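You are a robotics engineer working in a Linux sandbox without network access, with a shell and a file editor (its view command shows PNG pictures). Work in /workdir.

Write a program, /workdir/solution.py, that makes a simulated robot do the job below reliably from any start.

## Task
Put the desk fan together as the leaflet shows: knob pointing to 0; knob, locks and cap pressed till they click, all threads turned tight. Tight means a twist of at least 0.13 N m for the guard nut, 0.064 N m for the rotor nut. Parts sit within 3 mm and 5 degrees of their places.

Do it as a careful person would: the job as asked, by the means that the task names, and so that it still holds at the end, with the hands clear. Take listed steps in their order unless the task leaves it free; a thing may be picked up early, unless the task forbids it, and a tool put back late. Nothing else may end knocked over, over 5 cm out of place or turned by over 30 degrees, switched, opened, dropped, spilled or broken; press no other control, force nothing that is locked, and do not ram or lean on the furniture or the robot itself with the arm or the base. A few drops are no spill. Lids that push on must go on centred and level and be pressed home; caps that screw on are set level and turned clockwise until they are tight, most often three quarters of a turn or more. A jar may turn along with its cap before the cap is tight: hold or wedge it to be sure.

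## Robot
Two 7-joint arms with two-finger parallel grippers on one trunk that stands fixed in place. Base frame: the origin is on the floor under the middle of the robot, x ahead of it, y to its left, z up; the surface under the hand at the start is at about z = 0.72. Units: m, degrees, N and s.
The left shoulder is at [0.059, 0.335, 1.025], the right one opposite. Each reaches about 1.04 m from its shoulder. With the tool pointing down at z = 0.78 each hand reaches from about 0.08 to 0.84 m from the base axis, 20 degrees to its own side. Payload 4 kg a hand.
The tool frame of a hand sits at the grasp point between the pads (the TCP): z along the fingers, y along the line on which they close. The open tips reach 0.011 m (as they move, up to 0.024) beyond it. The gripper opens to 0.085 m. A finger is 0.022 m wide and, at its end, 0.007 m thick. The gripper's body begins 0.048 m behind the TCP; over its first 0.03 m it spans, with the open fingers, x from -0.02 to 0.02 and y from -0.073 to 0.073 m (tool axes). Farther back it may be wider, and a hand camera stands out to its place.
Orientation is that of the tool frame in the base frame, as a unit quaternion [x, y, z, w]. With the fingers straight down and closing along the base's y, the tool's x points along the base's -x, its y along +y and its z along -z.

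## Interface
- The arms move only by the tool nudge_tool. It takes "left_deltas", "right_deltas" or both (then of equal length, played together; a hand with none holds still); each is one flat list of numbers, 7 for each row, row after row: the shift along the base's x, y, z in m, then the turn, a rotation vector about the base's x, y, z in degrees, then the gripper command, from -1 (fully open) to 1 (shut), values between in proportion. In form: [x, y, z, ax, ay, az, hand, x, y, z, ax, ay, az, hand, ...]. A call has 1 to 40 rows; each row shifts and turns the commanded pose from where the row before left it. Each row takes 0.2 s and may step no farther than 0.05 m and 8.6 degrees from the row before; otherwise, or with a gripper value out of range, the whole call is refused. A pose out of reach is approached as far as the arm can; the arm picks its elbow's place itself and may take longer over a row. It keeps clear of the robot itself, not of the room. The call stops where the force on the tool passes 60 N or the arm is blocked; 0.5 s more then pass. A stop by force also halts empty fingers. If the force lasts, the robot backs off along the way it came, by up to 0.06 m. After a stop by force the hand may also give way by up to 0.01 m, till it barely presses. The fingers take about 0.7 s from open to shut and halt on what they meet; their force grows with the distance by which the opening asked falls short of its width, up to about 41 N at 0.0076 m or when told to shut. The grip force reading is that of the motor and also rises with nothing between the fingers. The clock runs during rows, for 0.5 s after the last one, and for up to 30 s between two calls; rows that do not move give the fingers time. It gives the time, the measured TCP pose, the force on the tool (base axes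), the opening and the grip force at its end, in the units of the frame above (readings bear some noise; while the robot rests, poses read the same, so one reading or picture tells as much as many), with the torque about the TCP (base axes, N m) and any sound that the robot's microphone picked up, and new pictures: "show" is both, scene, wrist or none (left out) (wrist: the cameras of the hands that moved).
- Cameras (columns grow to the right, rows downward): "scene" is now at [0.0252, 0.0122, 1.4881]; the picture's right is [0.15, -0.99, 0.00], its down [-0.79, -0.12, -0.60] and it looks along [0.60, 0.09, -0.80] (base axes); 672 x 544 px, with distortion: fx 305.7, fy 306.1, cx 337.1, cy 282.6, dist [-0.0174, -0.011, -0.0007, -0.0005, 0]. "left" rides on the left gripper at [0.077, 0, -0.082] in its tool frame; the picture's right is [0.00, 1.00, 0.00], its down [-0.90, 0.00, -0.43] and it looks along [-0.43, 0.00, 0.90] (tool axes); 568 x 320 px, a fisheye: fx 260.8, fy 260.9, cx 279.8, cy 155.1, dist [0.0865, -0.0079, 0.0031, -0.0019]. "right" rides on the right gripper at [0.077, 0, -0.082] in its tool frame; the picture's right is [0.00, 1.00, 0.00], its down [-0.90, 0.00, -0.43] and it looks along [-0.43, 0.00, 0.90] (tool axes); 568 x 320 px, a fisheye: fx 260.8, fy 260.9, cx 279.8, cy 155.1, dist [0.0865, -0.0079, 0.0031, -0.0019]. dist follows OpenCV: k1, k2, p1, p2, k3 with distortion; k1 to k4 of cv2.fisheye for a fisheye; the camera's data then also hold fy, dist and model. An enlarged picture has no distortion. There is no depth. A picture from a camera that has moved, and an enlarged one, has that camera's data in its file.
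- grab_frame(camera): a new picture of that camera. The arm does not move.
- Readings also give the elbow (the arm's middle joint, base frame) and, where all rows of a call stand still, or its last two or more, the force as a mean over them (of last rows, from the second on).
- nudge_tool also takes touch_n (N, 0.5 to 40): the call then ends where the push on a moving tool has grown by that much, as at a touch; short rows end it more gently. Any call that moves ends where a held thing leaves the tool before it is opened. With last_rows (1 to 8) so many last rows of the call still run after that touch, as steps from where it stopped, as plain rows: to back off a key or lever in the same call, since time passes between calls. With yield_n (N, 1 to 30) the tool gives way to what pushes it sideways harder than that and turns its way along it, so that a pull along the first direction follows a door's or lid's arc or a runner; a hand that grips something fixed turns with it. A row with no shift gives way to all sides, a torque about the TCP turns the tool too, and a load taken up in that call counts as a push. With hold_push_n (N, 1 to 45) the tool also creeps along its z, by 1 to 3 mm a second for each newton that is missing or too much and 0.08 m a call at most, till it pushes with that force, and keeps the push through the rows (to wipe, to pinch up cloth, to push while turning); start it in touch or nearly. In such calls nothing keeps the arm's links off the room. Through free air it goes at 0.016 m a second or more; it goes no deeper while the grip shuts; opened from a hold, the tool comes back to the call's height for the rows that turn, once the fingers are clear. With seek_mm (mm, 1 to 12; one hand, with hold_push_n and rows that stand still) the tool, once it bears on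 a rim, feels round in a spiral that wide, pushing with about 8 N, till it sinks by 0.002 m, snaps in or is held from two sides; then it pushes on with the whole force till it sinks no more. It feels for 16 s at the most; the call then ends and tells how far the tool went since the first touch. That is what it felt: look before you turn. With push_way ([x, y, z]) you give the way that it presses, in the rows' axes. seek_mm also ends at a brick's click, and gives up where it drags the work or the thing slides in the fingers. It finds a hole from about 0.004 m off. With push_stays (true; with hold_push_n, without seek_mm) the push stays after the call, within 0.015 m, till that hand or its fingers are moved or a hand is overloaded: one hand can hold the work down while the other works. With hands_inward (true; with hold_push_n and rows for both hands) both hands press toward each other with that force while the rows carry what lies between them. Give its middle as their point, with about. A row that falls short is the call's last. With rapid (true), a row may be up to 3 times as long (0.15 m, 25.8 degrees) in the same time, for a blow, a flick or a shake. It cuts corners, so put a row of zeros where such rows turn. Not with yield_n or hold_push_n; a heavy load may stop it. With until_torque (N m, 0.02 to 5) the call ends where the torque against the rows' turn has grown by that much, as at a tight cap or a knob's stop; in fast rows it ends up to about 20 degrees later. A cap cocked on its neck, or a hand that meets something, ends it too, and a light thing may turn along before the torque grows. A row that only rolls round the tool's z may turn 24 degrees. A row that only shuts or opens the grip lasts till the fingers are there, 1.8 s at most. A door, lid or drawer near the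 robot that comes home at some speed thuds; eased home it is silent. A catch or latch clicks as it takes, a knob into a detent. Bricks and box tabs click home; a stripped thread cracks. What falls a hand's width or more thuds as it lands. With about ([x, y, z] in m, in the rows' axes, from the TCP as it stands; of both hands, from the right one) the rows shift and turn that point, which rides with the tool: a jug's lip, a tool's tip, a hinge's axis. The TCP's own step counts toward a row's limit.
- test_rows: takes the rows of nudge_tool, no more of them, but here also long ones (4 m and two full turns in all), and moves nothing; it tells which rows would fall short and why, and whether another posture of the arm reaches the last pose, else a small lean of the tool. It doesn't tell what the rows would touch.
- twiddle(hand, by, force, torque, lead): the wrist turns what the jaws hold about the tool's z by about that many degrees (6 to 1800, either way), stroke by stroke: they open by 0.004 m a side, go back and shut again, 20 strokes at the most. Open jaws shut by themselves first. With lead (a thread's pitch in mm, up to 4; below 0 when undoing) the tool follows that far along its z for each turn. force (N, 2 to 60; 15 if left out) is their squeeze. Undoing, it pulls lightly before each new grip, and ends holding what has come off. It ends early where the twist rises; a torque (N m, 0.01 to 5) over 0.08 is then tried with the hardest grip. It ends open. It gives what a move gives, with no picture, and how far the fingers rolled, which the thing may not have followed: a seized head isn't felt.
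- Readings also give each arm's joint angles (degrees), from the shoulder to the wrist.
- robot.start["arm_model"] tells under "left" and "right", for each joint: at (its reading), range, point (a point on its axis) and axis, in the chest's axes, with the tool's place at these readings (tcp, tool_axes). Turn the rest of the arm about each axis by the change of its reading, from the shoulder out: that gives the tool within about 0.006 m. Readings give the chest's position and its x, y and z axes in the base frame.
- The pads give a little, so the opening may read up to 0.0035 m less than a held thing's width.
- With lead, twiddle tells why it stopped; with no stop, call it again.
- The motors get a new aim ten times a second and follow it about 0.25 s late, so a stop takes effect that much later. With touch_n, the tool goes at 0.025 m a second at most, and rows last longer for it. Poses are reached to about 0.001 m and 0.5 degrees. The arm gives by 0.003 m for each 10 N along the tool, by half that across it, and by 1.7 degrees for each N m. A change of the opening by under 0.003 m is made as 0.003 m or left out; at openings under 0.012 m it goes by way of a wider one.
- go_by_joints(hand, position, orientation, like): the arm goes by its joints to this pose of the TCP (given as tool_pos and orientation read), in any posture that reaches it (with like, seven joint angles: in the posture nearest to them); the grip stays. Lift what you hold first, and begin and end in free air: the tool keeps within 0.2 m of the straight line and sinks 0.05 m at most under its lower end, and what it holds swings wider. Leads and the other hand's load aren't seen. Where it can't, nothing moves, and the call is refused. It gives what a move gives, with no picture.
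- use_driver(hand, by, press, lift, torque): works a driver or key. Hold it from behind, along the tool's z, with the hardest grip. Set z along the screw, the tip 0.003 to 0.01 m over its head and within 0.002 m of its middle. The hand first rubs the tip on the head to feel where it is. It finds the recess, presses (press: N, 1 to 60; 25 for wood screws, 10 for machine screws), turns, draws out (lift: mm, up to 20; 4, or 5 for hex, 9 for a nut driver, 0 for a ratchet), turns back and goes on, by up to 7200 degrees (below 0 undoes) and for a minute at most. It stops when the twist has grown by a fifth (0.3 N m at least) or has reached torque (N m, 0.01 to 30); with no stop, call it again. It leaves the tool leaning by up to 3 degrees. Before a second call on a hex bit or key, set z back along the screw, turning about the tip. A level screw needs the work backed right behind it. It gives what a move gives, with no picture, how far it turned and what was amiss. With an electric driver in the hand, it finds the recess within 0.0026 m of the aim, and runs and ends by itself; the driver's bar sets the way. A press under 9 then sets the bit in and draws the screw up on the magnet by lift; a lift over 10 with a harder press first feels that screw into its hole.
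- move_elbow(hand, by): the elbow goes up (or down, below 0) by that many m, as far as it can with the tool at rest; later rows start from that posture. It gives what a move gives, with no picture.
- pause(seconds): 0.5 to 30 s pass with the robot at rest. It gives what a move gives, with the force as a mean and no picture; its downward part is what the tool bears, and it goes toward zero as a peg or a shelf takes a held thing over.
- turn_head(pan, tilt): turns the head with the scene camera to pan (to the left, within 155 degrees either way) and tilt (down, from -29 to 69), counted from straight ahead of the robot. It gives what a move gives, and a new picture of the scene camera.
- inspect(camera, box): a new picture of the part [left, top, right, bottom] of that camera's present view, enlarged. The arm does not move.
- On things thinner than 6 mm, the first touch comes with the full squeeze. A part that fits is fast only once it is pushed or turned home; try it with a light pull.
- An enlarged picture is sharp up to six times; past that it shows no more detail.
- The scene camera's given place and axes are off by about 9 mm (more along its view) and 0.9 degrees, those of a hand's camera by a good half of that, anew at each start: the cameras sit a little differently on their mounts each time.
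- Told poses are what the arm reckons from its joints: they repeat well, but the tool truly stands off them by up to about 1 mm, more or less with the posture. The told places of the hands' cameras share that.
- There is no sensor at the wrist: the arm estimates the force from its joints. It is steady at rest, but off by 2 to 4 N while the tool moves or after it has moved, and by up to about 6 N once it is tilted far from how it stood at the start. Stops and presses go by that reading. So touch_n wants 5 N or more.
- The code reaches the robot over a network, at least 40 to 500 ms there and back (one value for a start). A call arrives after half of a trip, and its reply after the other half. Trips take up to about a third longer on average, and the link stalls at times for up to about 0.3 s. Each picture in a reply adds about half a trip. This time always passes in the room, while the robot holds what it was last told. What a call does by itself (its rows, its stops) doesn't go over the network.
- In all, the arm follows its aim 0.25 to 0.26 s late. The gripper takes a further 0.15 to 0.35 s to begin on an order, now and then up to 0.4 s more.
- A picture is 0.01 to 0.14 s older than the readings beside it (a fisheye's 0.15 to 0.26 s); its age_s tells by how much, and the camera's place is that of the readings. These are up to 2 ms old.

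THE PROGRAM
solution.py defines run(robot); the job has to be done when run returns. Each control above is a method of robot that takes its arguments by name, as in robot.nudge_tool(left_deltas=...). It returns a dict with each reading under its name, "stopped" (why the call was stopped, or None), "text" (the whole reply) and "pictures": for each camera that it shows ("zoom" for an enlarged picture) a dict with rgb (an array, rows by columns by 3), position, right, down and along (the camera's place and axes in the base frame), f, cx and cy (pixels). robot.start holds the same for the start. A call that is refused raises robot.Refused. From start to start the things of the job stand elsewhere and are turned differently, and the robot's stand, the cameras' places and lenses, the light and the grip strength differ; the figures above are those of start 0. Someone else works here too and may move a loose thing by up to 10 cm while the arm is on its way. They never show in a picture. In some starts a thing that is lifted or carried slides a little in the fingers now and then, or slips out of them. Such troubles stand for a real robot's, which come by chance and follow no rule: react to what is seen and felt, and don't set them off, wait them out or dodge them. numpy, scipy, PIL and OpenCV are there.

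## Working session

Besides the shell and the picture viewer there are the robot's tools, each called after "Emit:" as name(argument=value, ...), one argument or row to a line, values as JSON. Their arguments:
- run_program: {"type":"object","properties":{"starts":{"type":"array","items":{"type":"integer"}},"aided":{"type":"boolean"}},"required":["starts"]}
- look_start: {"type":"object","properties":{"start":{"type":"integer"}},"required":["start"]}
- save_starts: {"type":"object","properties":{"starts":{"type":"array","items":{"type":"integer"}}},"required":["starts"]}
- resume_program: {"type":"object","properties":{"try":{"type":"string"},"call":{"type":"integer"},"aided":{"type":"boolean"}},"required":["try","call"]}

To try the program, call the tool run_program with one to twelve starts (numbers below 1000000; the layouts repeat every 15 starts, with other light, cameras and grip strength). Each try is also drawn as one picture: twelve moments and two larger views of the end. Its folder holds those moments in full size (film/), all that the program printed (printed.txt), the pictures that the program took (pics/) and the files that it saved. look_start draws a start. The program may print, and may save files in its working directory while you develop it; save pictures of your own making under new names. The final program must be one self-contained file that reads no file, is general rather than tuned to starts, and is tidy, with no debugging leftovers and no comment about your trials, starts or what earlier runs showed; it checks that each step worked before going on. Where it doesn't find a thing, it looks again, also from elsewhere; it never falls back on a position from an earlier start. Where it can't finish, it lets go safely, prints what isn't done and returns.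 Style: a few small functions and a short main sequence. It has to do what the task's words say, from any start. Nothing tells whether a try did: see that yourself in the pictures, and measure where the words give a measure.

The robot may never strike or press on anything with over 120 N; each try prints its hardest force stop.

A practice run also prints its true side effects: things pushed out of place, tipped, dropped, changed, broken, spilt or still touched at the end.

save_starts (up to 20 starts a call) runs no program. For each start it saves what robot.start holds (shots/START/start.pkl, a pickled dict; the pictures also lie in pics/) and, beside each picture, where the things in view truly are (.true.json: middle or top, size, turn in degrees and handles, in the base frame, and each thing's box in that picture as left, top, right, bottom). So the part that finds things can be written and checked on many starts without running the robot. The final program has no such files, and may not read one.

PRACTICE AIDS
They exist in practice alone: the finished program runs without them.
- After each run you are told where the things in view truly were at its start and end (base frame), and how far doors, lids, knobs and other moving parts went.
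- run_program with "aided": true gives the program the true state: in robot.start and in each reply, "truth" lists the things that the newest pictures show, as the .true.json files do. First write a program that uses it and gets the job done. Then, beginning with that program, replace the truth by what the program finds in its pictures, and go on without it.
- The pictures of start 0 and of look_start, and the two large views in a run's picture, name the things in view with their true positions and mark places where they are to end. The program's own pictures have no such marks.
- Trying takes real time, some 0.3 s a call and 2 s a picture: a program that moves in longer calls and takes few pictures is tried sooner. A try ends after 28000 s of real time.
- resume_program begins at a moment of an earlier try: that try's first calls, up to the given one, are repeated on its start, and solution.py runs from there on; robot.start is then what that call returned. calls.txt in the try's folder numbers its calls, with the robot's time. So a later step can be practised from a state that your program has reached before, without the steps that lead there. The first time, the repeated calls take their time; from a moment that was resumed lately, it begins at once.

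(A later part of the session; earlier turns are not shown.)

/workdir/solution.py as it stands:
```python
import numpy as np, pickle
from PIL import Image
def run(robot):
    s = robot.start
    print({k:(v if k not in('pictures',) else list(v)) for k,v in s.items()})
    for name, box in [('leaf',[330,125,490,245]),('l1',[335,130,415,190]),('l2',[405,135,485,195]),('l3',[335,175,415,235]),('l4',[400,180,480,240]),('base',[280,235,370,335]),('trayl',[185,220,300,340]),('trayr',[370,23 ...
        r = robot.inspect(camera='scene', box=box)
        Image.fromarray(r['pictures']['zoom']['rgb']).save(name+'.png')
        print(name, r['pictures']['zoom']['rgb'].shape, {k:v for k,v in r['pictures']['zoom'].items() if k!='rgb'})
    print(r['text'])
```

View /tmp/a.png

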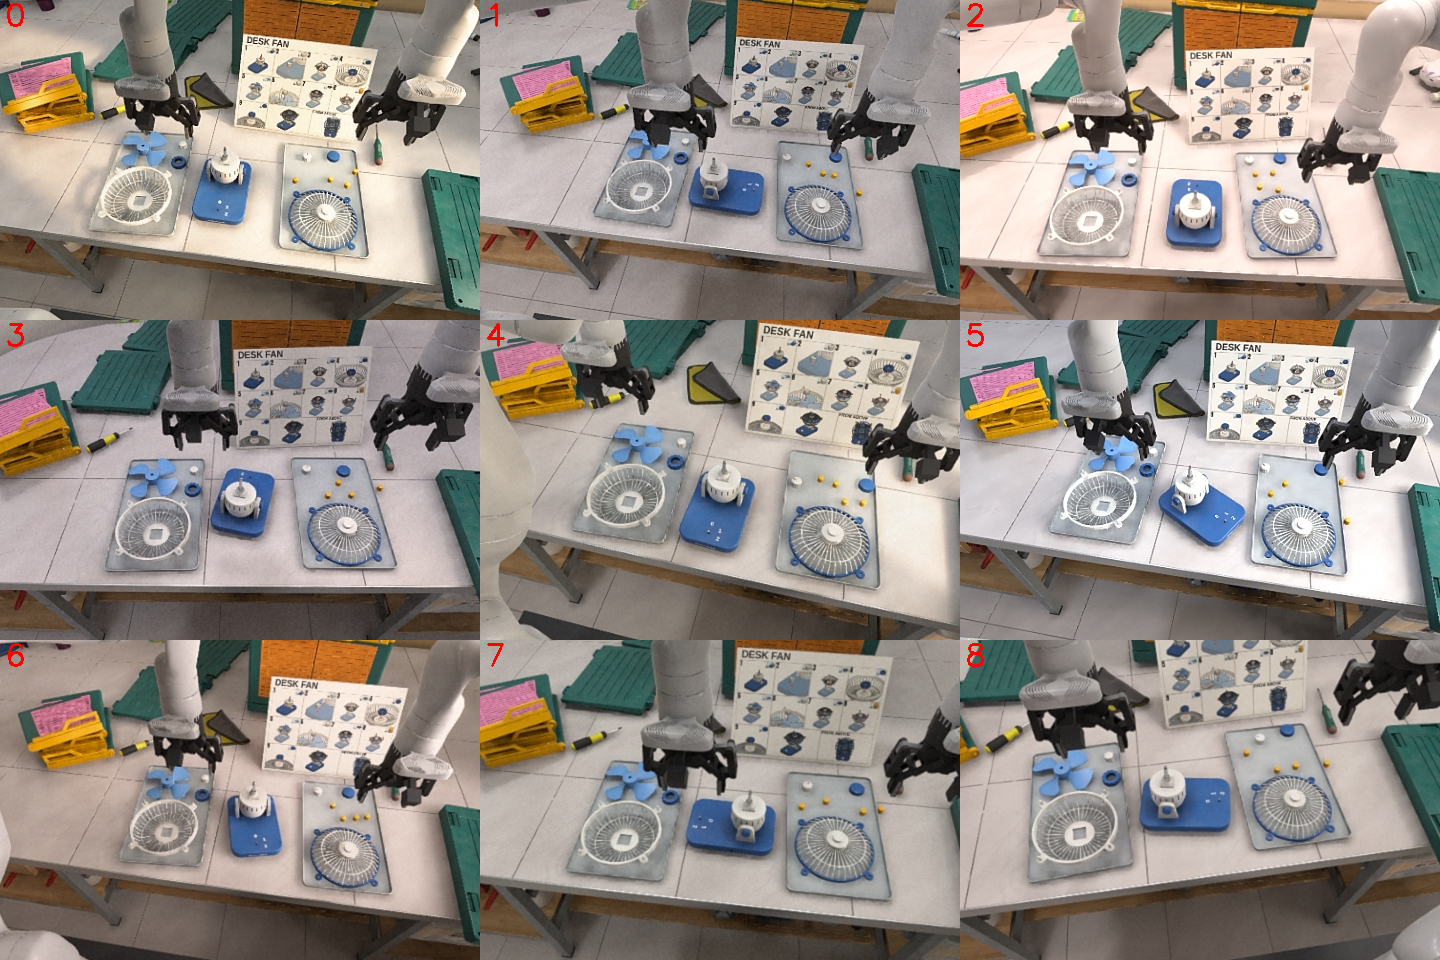

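View /tmp/b.png

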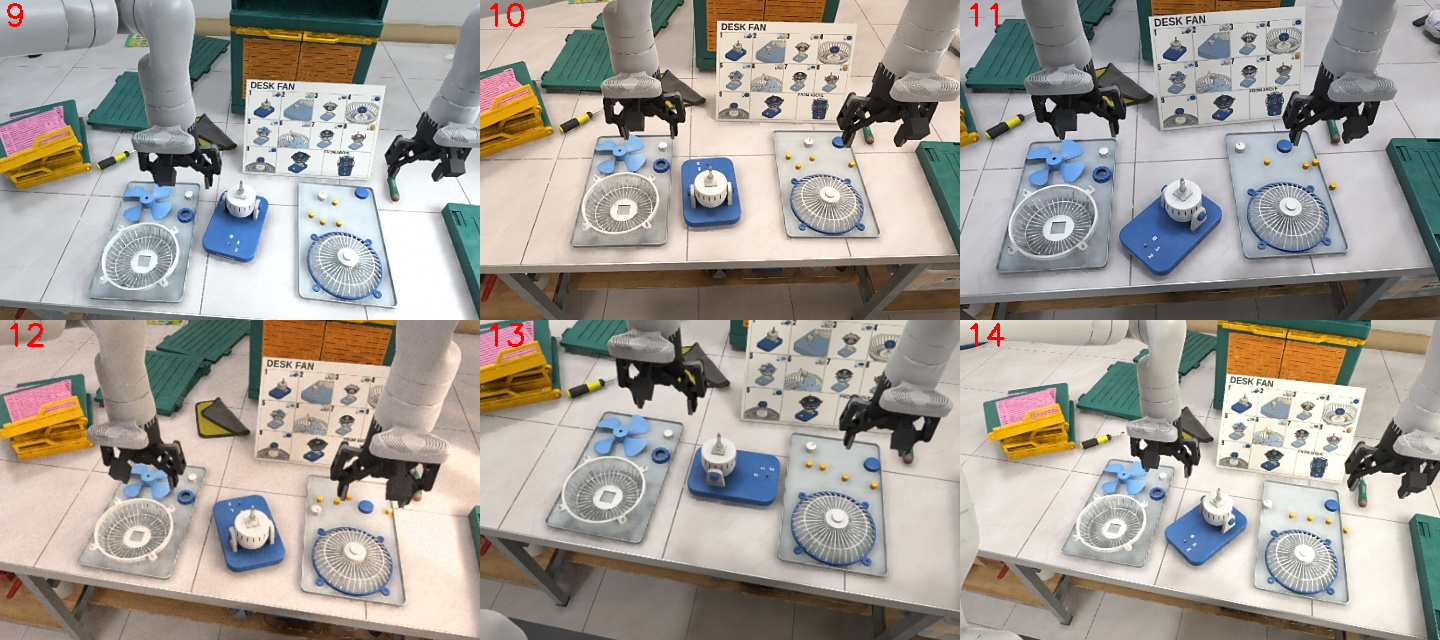

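```bash
mkdir -p /workdir/dev && cd /workdir/dev && cat > lib0.py <<'EOF'
import numpy as np, pickle, time, cv2, os
from scipy.spatial.transform import Rotation as Rot
np.set_printoptions(precision=4, suppress=True, linewidth=200)
def Rz(d): return Rot.from_euler('z', d, degrees=True).as_matrix()
def Ry(d): return Rot.from_euler('y', d, degrees=True).as_matrix()
def Rx(d): return Rot.from_euler('x', d, degrees=True).as_matrix()
def down(yaw, lean=0): return Rz(yaw) @ Rx(180) @ Ry(lean)
LOG=[]
class Arm:
    def __init__(s, robot, side):
        s.robot, s.side = robot, side
        s.r = robot.start
        s.grip = -1.0
        if s.r[side+'_grasp_force']>5: s.grip=1.0
    @property
    def p(s): return np.array(s.r[s.side+'_tool_pos'])
    @property
    def R(s): return Rot.from_quat(s.r[s.side+'_orientation']).as_matrix()
    @property
    def yaw(s):
        R=s.R; y=np.degrees(np.arctan2(R[1,1],R[0,1]))+90
        j=s.r[s.side+'_joint angles'][6]
        mid=-30-j if s.side=='left' else 40+j
        return mid+(y-mid+180)%360-180
    def show(s, tag=''):
        r=s.r; k=s.side
        extra=[l for l in r['text'].split('\n') if not l.startswith(('left_','right_','t:','chest','head'))]
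        print(f"{tag:12s} t={r['t']:.1f} p={s.p} yaw={s.yaw:.1f} z={s.R[:,2]} F={r[k+'_force']} T={r[k+'_wrist_torque']} w={r[k+'_grip_width']} g={r[k+'_grasp_force']} j7={r[k+'_joint angles'][6]} stop={r['stopped']}", extra)
    def rows(s, rows, **kw):
        for i in range(0,len(rows),40):
            s.r = s.robot.nudge_tool(**{s.side+'_deltas':[float(x) for r in rows[i:i+40] for x in r]}, **kw)
            if s.r['stopped']: break
        return s.r
    def go(s, p, yaw=None, lean=0, step=0.03, **kw):
        p=np.array(p,float)
        y0=s.yaw
        if yaw is None: yaw=y0
        R0=s.R; E0=Rot.from_matrix(down(y0).T@R0).as_rotvec(); E1=Rot.from_matrix(Ry(lean)).as_rotvec()
        n=int(max(np.linalg.norm(p-s.p)/step, (abs(yaw-y0)+np.degrees(np.linalg.norm(E1-E0)))/8,1))+1
        rows=[]; Rp=R0
        for i in range(1,n+1):
            a=i/n
            Rn=down(y0+(yaw-y0)*a)@Rot.from_rotvec(E0+(E1-E0)*a).as_matrix()
            rows.append([*((p-s.p)/n), *Rot.from_matrix(Rn@Rp.T).as_rotvec(degrees=True), s.grip]); Rp=Rn
        return s.rows(rows, **kw)
    def shift(s, d, n=1, **kw):
        return s.rows([[*(np.array(d)/n),0,0,0,s.grip]]*n, **kw)
    def hand(s, w):
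        s.grip=float(np.clip(1-2*w/0.085,-1,1))
        return s.rows([[0,0,0,0,0,0,s.grip]])
    def snap(s, name, box=None):
        r = s.robot.grab_frame(camera=s.side) if box is None else s.robot.inspect(camera=s.side, box=[float(b) for b in box])
        pic = r['pictures'][s.side if box is None else 'zoom']
        d={k:v for k,v in pic.items()}
        d['p']=s.p; d['R']=s.R; d['truth']=r.get('truth'); d['name']=name; d['side']=s.side; d['w']=s.r[s.side+'_grip_width']
        cv2.imwrite(name+'.png', pic['rgb'][...,::-1]); d.pop('rgb')
        pickle.dump(d, open(name+'.pkl','wb'))
        return pic
    def look(s, target, dist, yaw, lean=0):
        R=down(yaw,lean)
        cam=np.array(target)-R@np.array([-0.4313,0,0.9022])*dist
        s.go(cam-R@np.array([0.077,0,-0.082]), yaw, lean)
def scene(robot, name, box):
    r=robot.inspect(camera='scene', box=box); cv2.imwrite(name+'.png', r['pictures']['zoom']['rgb'][...,::-1])
def truth(r, name): return [t for t in r['truth'] if t['name']==name]
def cbox(k): return [284-284/k,160-160/k,284+284/k,160+160/k]
EOF
cat > e1.py <<'EOF'
def run(robot):
    print(os.getcwd(), os.path.exists('/workdir/dev/lib0.py'))
    L=Arm(robot,'left'); R=Arm(robot,'right'); S=robot.start
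    b=truth(S,'desk fan base')[0]; c=np.array(b['centre']); 
    v=Rz(b['yaw'])[:,1]
    ax=c+0.035*v
    t0=time.time()
    for i,(yaw,lean) in enumerate([(-180,0),(-135,0),(-90,0),(-45,0),(0,0),(45,0),(90,0),(-90,-20),(-90,20)]):
        L.look([ax[0],ax[1],0.82],0.22,yaw,lean); L.show('look')
        L.snap(f'base{i}_f'); L.snap(f'base{i}_z',cbox(3))
        print(time.time()-t0)
    L.go([0.5,0.3,1.0],-90)
    for nm,z,d in [('rear fan guard',0.75,0.26),('fan rotor',0.745,0.2),('guard nut',0.735,0.2),('rotor nut',0.735,0.2)]:
        c=np.array(truth(S,nm)[0]['centre'])
        for i,(yaw,lean) in enumerate([(-90,0),(-180,0),(-90,25)]):
            L.look([c[0],c[1],z],d,yaw,lean); L.show(nm)
            L.snap(nm.replace(' ','_')+f'{i}_z',cbox(1.4 if 'rear' in nm else 1.6 if 'fan' in nm else 5))
    L.go([0.45,0.35,1.0],-90)
    for nm,z,d in [('front fan guard',0.75,0.26),('speed knob',0.735,0.2),('guard lock',0.735,0.2),('centre cap',0.735,0.2)]:
        c=np.array(truth(S,nm)[0]['centre'])
        for i,(yaw,lean) in enumerate([(180,0),(90,0),(90,25)]):
            R.look([c[0],c[1],z],d,yaw,lean); R.show(nm)
            R.snap(nm.replace(' ','_')+f'{i}_z',cbox(1.4 if 'front' in nm else 5))
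    R.go([0.5,-0.15,1.0],90)
    c=np.array(b['centre'])-0.07*v
    for i,(yaw,lean) in enumerate([(90,0),(180,0),(180,25)]):
        R.look([c[0],c[1],0.745],0.22,yaw,lean); R.show('stem')
        R.snap(f'stem{i}_z',cbox(4))
    print(R.r['text'], time.time()-t0)
EOF
cat > mk.sh <<'EOF'
#!/bin/bash
cat "$@" > /workdir/solution.py
EOF
chmod +x mk.sh; ./mk.sh lib0.py e1.py
```

```text
(no output)
```

Emit:
run_program(
  starts=[0],
  aided=true,
)

```text
start 0: the program ran to its end; ended at 121 s after 84 calls; force stops 0; side effects: none; picture: runs/003_start0/film.png
truly, at the start (base frame, m): desk fan base middle [0.557, 0.124, 0.798], turned -91.0 degrees; rear fan guard middle [0.486, 0.361, 0.753], turned -86.0 degrees; fan rotor middle [0.681, 0.409, 0.737], turned -41.0 degrees; front fan guard middle [0.502, -0.17, 0.748], turned -90.0 degrees; speed knob middle [0.725, -0.125, 0.732], turned -90.0 degrees; guard nut middle [0.644, 0.283, 0.731], turned -86.0 degrees; rotor nut middle [0.719, 0.288, 0.732], turned -86.0 degrees; guard lock middle [0.625, -0.089, 0.731], turned -94.0 degrees; guard lock middle [0.644, -0.198, 0.731], turned -29.0 degrees; guard lock middle [0.687, -0.278, 0.731], turned -84.0 degrees; guard lock middle [0.629, -0.248, 0.731], turned 120.0 degrees; centre cap middle [0.744, -0.213, 0.73], turned 90.0 degrees; rotor draining tray middle [0.574, 0.367, 0.726], turned -86.0 degrees; guard draining tray middle [0.59, -0.17, 0.726], turned -90.0 degrees
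truly, at the end (base frame, m): desk fan base middle [0.557, 0.124, 0.798], turned -91.0 degrees; rear fan guard middle [0.486, 0.361, 0.753], turned -86.0 degrees; fan rotor middle [0.681, 0.409, 0.737], turned -41.0 degrees; front fan guard middle [0.502, -0.17, 0.748], turned -90.0 degrees; speed knob middle [0.725, -0.125, 0.732], turned -90.0 degrees; guard nut middle [0.644, 0.283, 0.731], turned -86.0 degrees; rotor nut middle [0.719, 0.288, 0.732], turned -86.0 degrees; guard lock middle [0.625, -0.089, 0.731], turned -94.0 degrees; guard lock middle [0.644, -0.198, 0.731], turned -29.0 degrees; guard lock middle [0.687, -0.278, 0.731], turned -84.0 degrees; guard lock middle [0.629, -0.248, 0.731], turned 120.0 degrees; centre cap middle [0.744, -0.213, 0.73], turned 90.0 degrees; rotor draining tray middle [0.574, 0.367, 0.726], turned -86.0 degrees; guard draining tray middle [0.59, -0.17, 0.726], turned -90.0 degrees
truly, parts that move: left teal door pivot pin slides from 0 (shut) to 8 (open) mm: -0 at the start, -0 to -0 on the way, -0 at the end; left teal door handle screw turns from 0 (shut) to 720 (open) degrees: -0 at the start, -0 to -0 on the way, -0 at the end
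"]
centre cap   t=100.8 p=[ 0.7353 -0.2132  0.833 ] yaw=179.7 z=[-0.006 -0.004 -1.   ] F=[0.1, 1.9, 1.1] T=[-0.34, 0.12, -0.1] w=0.0851 g=0.0 j7=157.5 stop=None ["right joints allow a turn about the tool's z of: [350.0, -20.0]"]
centre cap   t=104.4 p=[ 0.7429 -0.2039  0.832 ] yaw=90.2 z=[-0.0014  0.0014 -1.    ] F=[0.3, 1.4, 0.9] T=[-0.24, 0.2, 0.02] w=0.0851 g=0.1 j7=71.6 stop=None ["right joints allow a turn about the tool's z of: [260.0, -110.0]"]
centre cap   t=106.9 p=[ 0.7443 -0.2447  0.8287] yaw=90.2 z=[ 0.0032  0.4187 -0.9081] F=[0.9, 1.8, 1.3] T=[-0.21, 0.23, 0.22] w=0.0851 g=0.1 j7=85.9 stop=None ["right joints allow a turn about the tool's z of: [280.0, -100.0]"]
stem         t=114.6 p=[0.4873 0.1425 0.8621] yaw=89.8 z=[ 0.0014  0.0042 -1.    ] F=[1.1, 1.9, 0.1] T=[-0.2, 0.16, -0.14] w=0.0851 g=0.0 j7=29.0 stop=None ["right joints allow a turn about the tool's z of: [230.0, -160.0]"]
stem         t=118.0 p=[0.4686 0.1255 0.8604] yaw=180.1 z=[ 0.004  0.006 -1.   ] F=[0.5, 2.8, 1.1] T=[-0.37, 0.18, -0.04] w=0.0851 g=0.1 j7=108.5 stop=None ["right joints allow a turn about the tool's z of: [330.0, -70.0]"]
stem         t=120.3 p=[0.5118 0.1248 0.8582] yaw=179.9 z=[-0.3617 -0.0016 -0.9323] F=[0.7, 0.6, 1.7] T=[-0.07, 0.17, -0.01] w=0.0851 g=0.0 j7=136.0 stop=None ['right hand out of reach, approached as far as the arm can: row 4 (row 4: joint 4 at its end (1 is at the shoulder); short by 0.009 m and 4.0 degrees)', "right joints allow a turn about the tool's z of: [310.0, -40.0]"]
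t: 120.3
left_tool_pos: [0.4499, 0.3508, 1.0004]
left_orientation: [-0.707, 0.708, 0.001, -0.002]
left_force: [-0.4, -0.6, 3.2]
left_wrist_torque: [0.1, -0.07, -0.1]
left_grip_width: 0.0851
left_grasp_force: 0.1
left_joint angles: [-17.1, 15.1, -17.7, 98.5, 4.9, 67.3, 88.2]
left_elbow: [0.1608, 0.3669, 1.4308]
right_tool_pos: [0.5118, 0.1248, 0.8582]
right_orientation: [0.001, 0.983, -0.001, -0.184]
right_force: [0.7, 0.6, 1.7]
right_wrist_torque: [-0.07, 0.17, -0.01]
right_grip_width: 0.0851
right_grasp_force: 0.0
right_joint angles: [38.8, 80.9, -48.6, 1.2, 33.8, 114.3, 136.0]
right_elbow: [0.3879, -0.0761, 1.096]
right hand out of reach, approached as far as the arm can: row 4 (row 4: joint 4 at its end (1 is at the shoulder); short by 0.009 m and 4.0 degrees)
right joints allow a turn about the tool's z of: [310.0, -40.0]
chest position: [0.0, -0.0001, 1.0249]
chest axes: [[1.0, 0.0, 0.0], [0.0, 1.0, 0.0], [0.0, 0.0, 1.0]]
head pan, tilt: [8.6, 52.8] 121.4820613861084
```

```bash
cd /workdir/runs/003_start0; head -c 2500 printed.txt | cut -c1-250; cat > /workdir/dev/mont.py <<'EOF'
import sys, cv2, numpy as np
out, cols = sys.argv[1], int(sys.argv[2]); fs=sys.argv[3:]
ims=[cv2.imread(f) for f in fs]
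h=max(i.shape[0] for i in ims); w=max(i.shape[1] for i in ims)
T=[]
for f,i in zip(fs,ims):
    t=np.zeros((h,w,3),np.uint8); t[:i.shape[0],:i.shape[1]]=i
    cv2.putText(t,f.split('/')[-1][:-4],(4,14),0,0.45,(0,0,255),1); T.append(t)
while len(T)%cols: T.append(T[0]*0)
cv2.imwrite(out,np.vstack([np.hstack(T[i:i+cols]) for i in range(0,len(T),cols)]))
EOF
python3 /workdir/dev/mont.py /tmp/a.png 3 base[0-8]_z.png; python3 /workdir/dev/mont.py /tmp/b.png 3 rear*.png fan*.png guard_nut*.png rotor_nut*.png;  python3 /workdir/dev/mont.py /tmp/c.png 3 front*.png speed*.png guard_lock*.png centre*.png stem*.png
```

```text
/workdir/runs/003_start0 True
look         t=1.8 p=[0.5738 0.1233 0.9357] yaw=-180.0 z=[-0.002  0.002 -1.   ] F=[-0.8, 0.2, 2.6] T=[-0.09, -0.05, 0.14] w=0.0851 g=0.0 j7=144.8 stop=None ["left joints allow a turn about the tool's z of: [50.0, -360.0]"]
3.052064895629883
look         t=4.3 p=[0.5795 0.1103 0.9374] yaw=-134.8 z=[ 0.  0. -1.] F=[-0.5, -0.9, 1.7] T=[0.12, 0.08, -0.02] w=0.0851 g=0.1 j7=103.8 stop=None ["left joints allow a turn about the tool's z of: [90.0, -320.0]"]
6.12973165512085
look         t=6.8 p=[0.592  0.1065 0.936 ] yaw=-90.2 z=[ 0.0014  0.0014 -1.    ] F=[-0.1, -0.1, 3.0] T=[0.05, 0.07, 0.08] w=0.0851 g=0.1 j7=64.2 stop=None ["left joints allow a turn about the tool's z of: [130.0, -270.0]"]
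9.56928014755249
look         t=9.3 p=[0.6043 0.1097 0.9369] yaw=-45.0 z=[ 0. -0. -1.] F=[-1.9, -1.2, 3.1] T=[0.21, -0.24, 0.0] w=0.0851 g=0.1 j7=25.4 stop=None ["left joints allow a turn about the tool's z of: [170.0, -230.0]"]
13.0880126953125
look         t=11.8 p=[0.6101 0.1239 0.9361] yaw=-0.1 z=[-0.002 -0.002 -1.   ] F=[-0.1, -1.3, 0.7] T=[0.26, -0.12, 0.05] w=0.0851 g=0.0 j7=-13.5 stop=None ["left joints allow a turn about the tool's z of: [220.0, -180.0]"]
16.535186767578125
look         t=14.3 p=[0.605  0.1358 0.9368] yaw=45.3 z=[-0.0008  0.0018 -1.    ] F=[0.1, -0.6, 0.2] T=[0.13, 0.06, 0.08] w=0.0851 g=0.1 j7=-53.4 stop=None ["left joints allow a turn about the tool's z of: [260.0, -140.0]"]
19.782904624938965
look         t=16.8 p=[0.5916 0.1408 0.9363] yaw=90.2 z=[-0.      0.0028 -1.    ] F=[-0.2, -1.7, 0.5] T=[0.37, 0.0, 0.0] w=0.0851 g=0.1 j7=-92.3 stop=None ["left joints allow a turn about the tool's z of: [310.0, -100.0]"]
22.82553458213806
look         t=23.2 p=[0.5913 0.0681 0.9235] yaw=-90.7 z=[ 0.0062  0.344  -0.9389] F=[-0.9, -0.5, 2.1] T=[0.09, -0.04, -0.02] w=0.0851 g=0.1 j7=55.7 stop=None ["left joints allow a turn about the tool's z of: [130.0, -260.0]"]
28.589128017425537
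look         t=25.9 p=[0.5916 0.1477 0.9358] yaw=-89.8 z=[-0.0034 -0.3464 -0.9381] F=[-1.0, -1.0, 1.8] T=[0.19, 0.02, 0.0] w=0.0851 g=0.1 j7=84.5 stop=None ["left joints allow a turn about the tool's z of: [140.0, -290.0]"]
31.60911464691162
rear fan guard t=30.1 p=[0.4865 0.3253 0.9024] yaw=-90.1 z=[ 0.      0.0028 -1.    ] F=[-1.6, -0.6, 2.0] T=[0.12, -0.27, 0.02] w=0.0851 g=0.0 j7=86.5 stop=None ["left joints allow a turn about the tool's z of: [150.0, -330.0]"]
rear fan guard t=33.5 p=[0.4497 0.3616 0.9027] yaw=-179.8 z=[-0.004 -0.002 -1.   ] F=[
```

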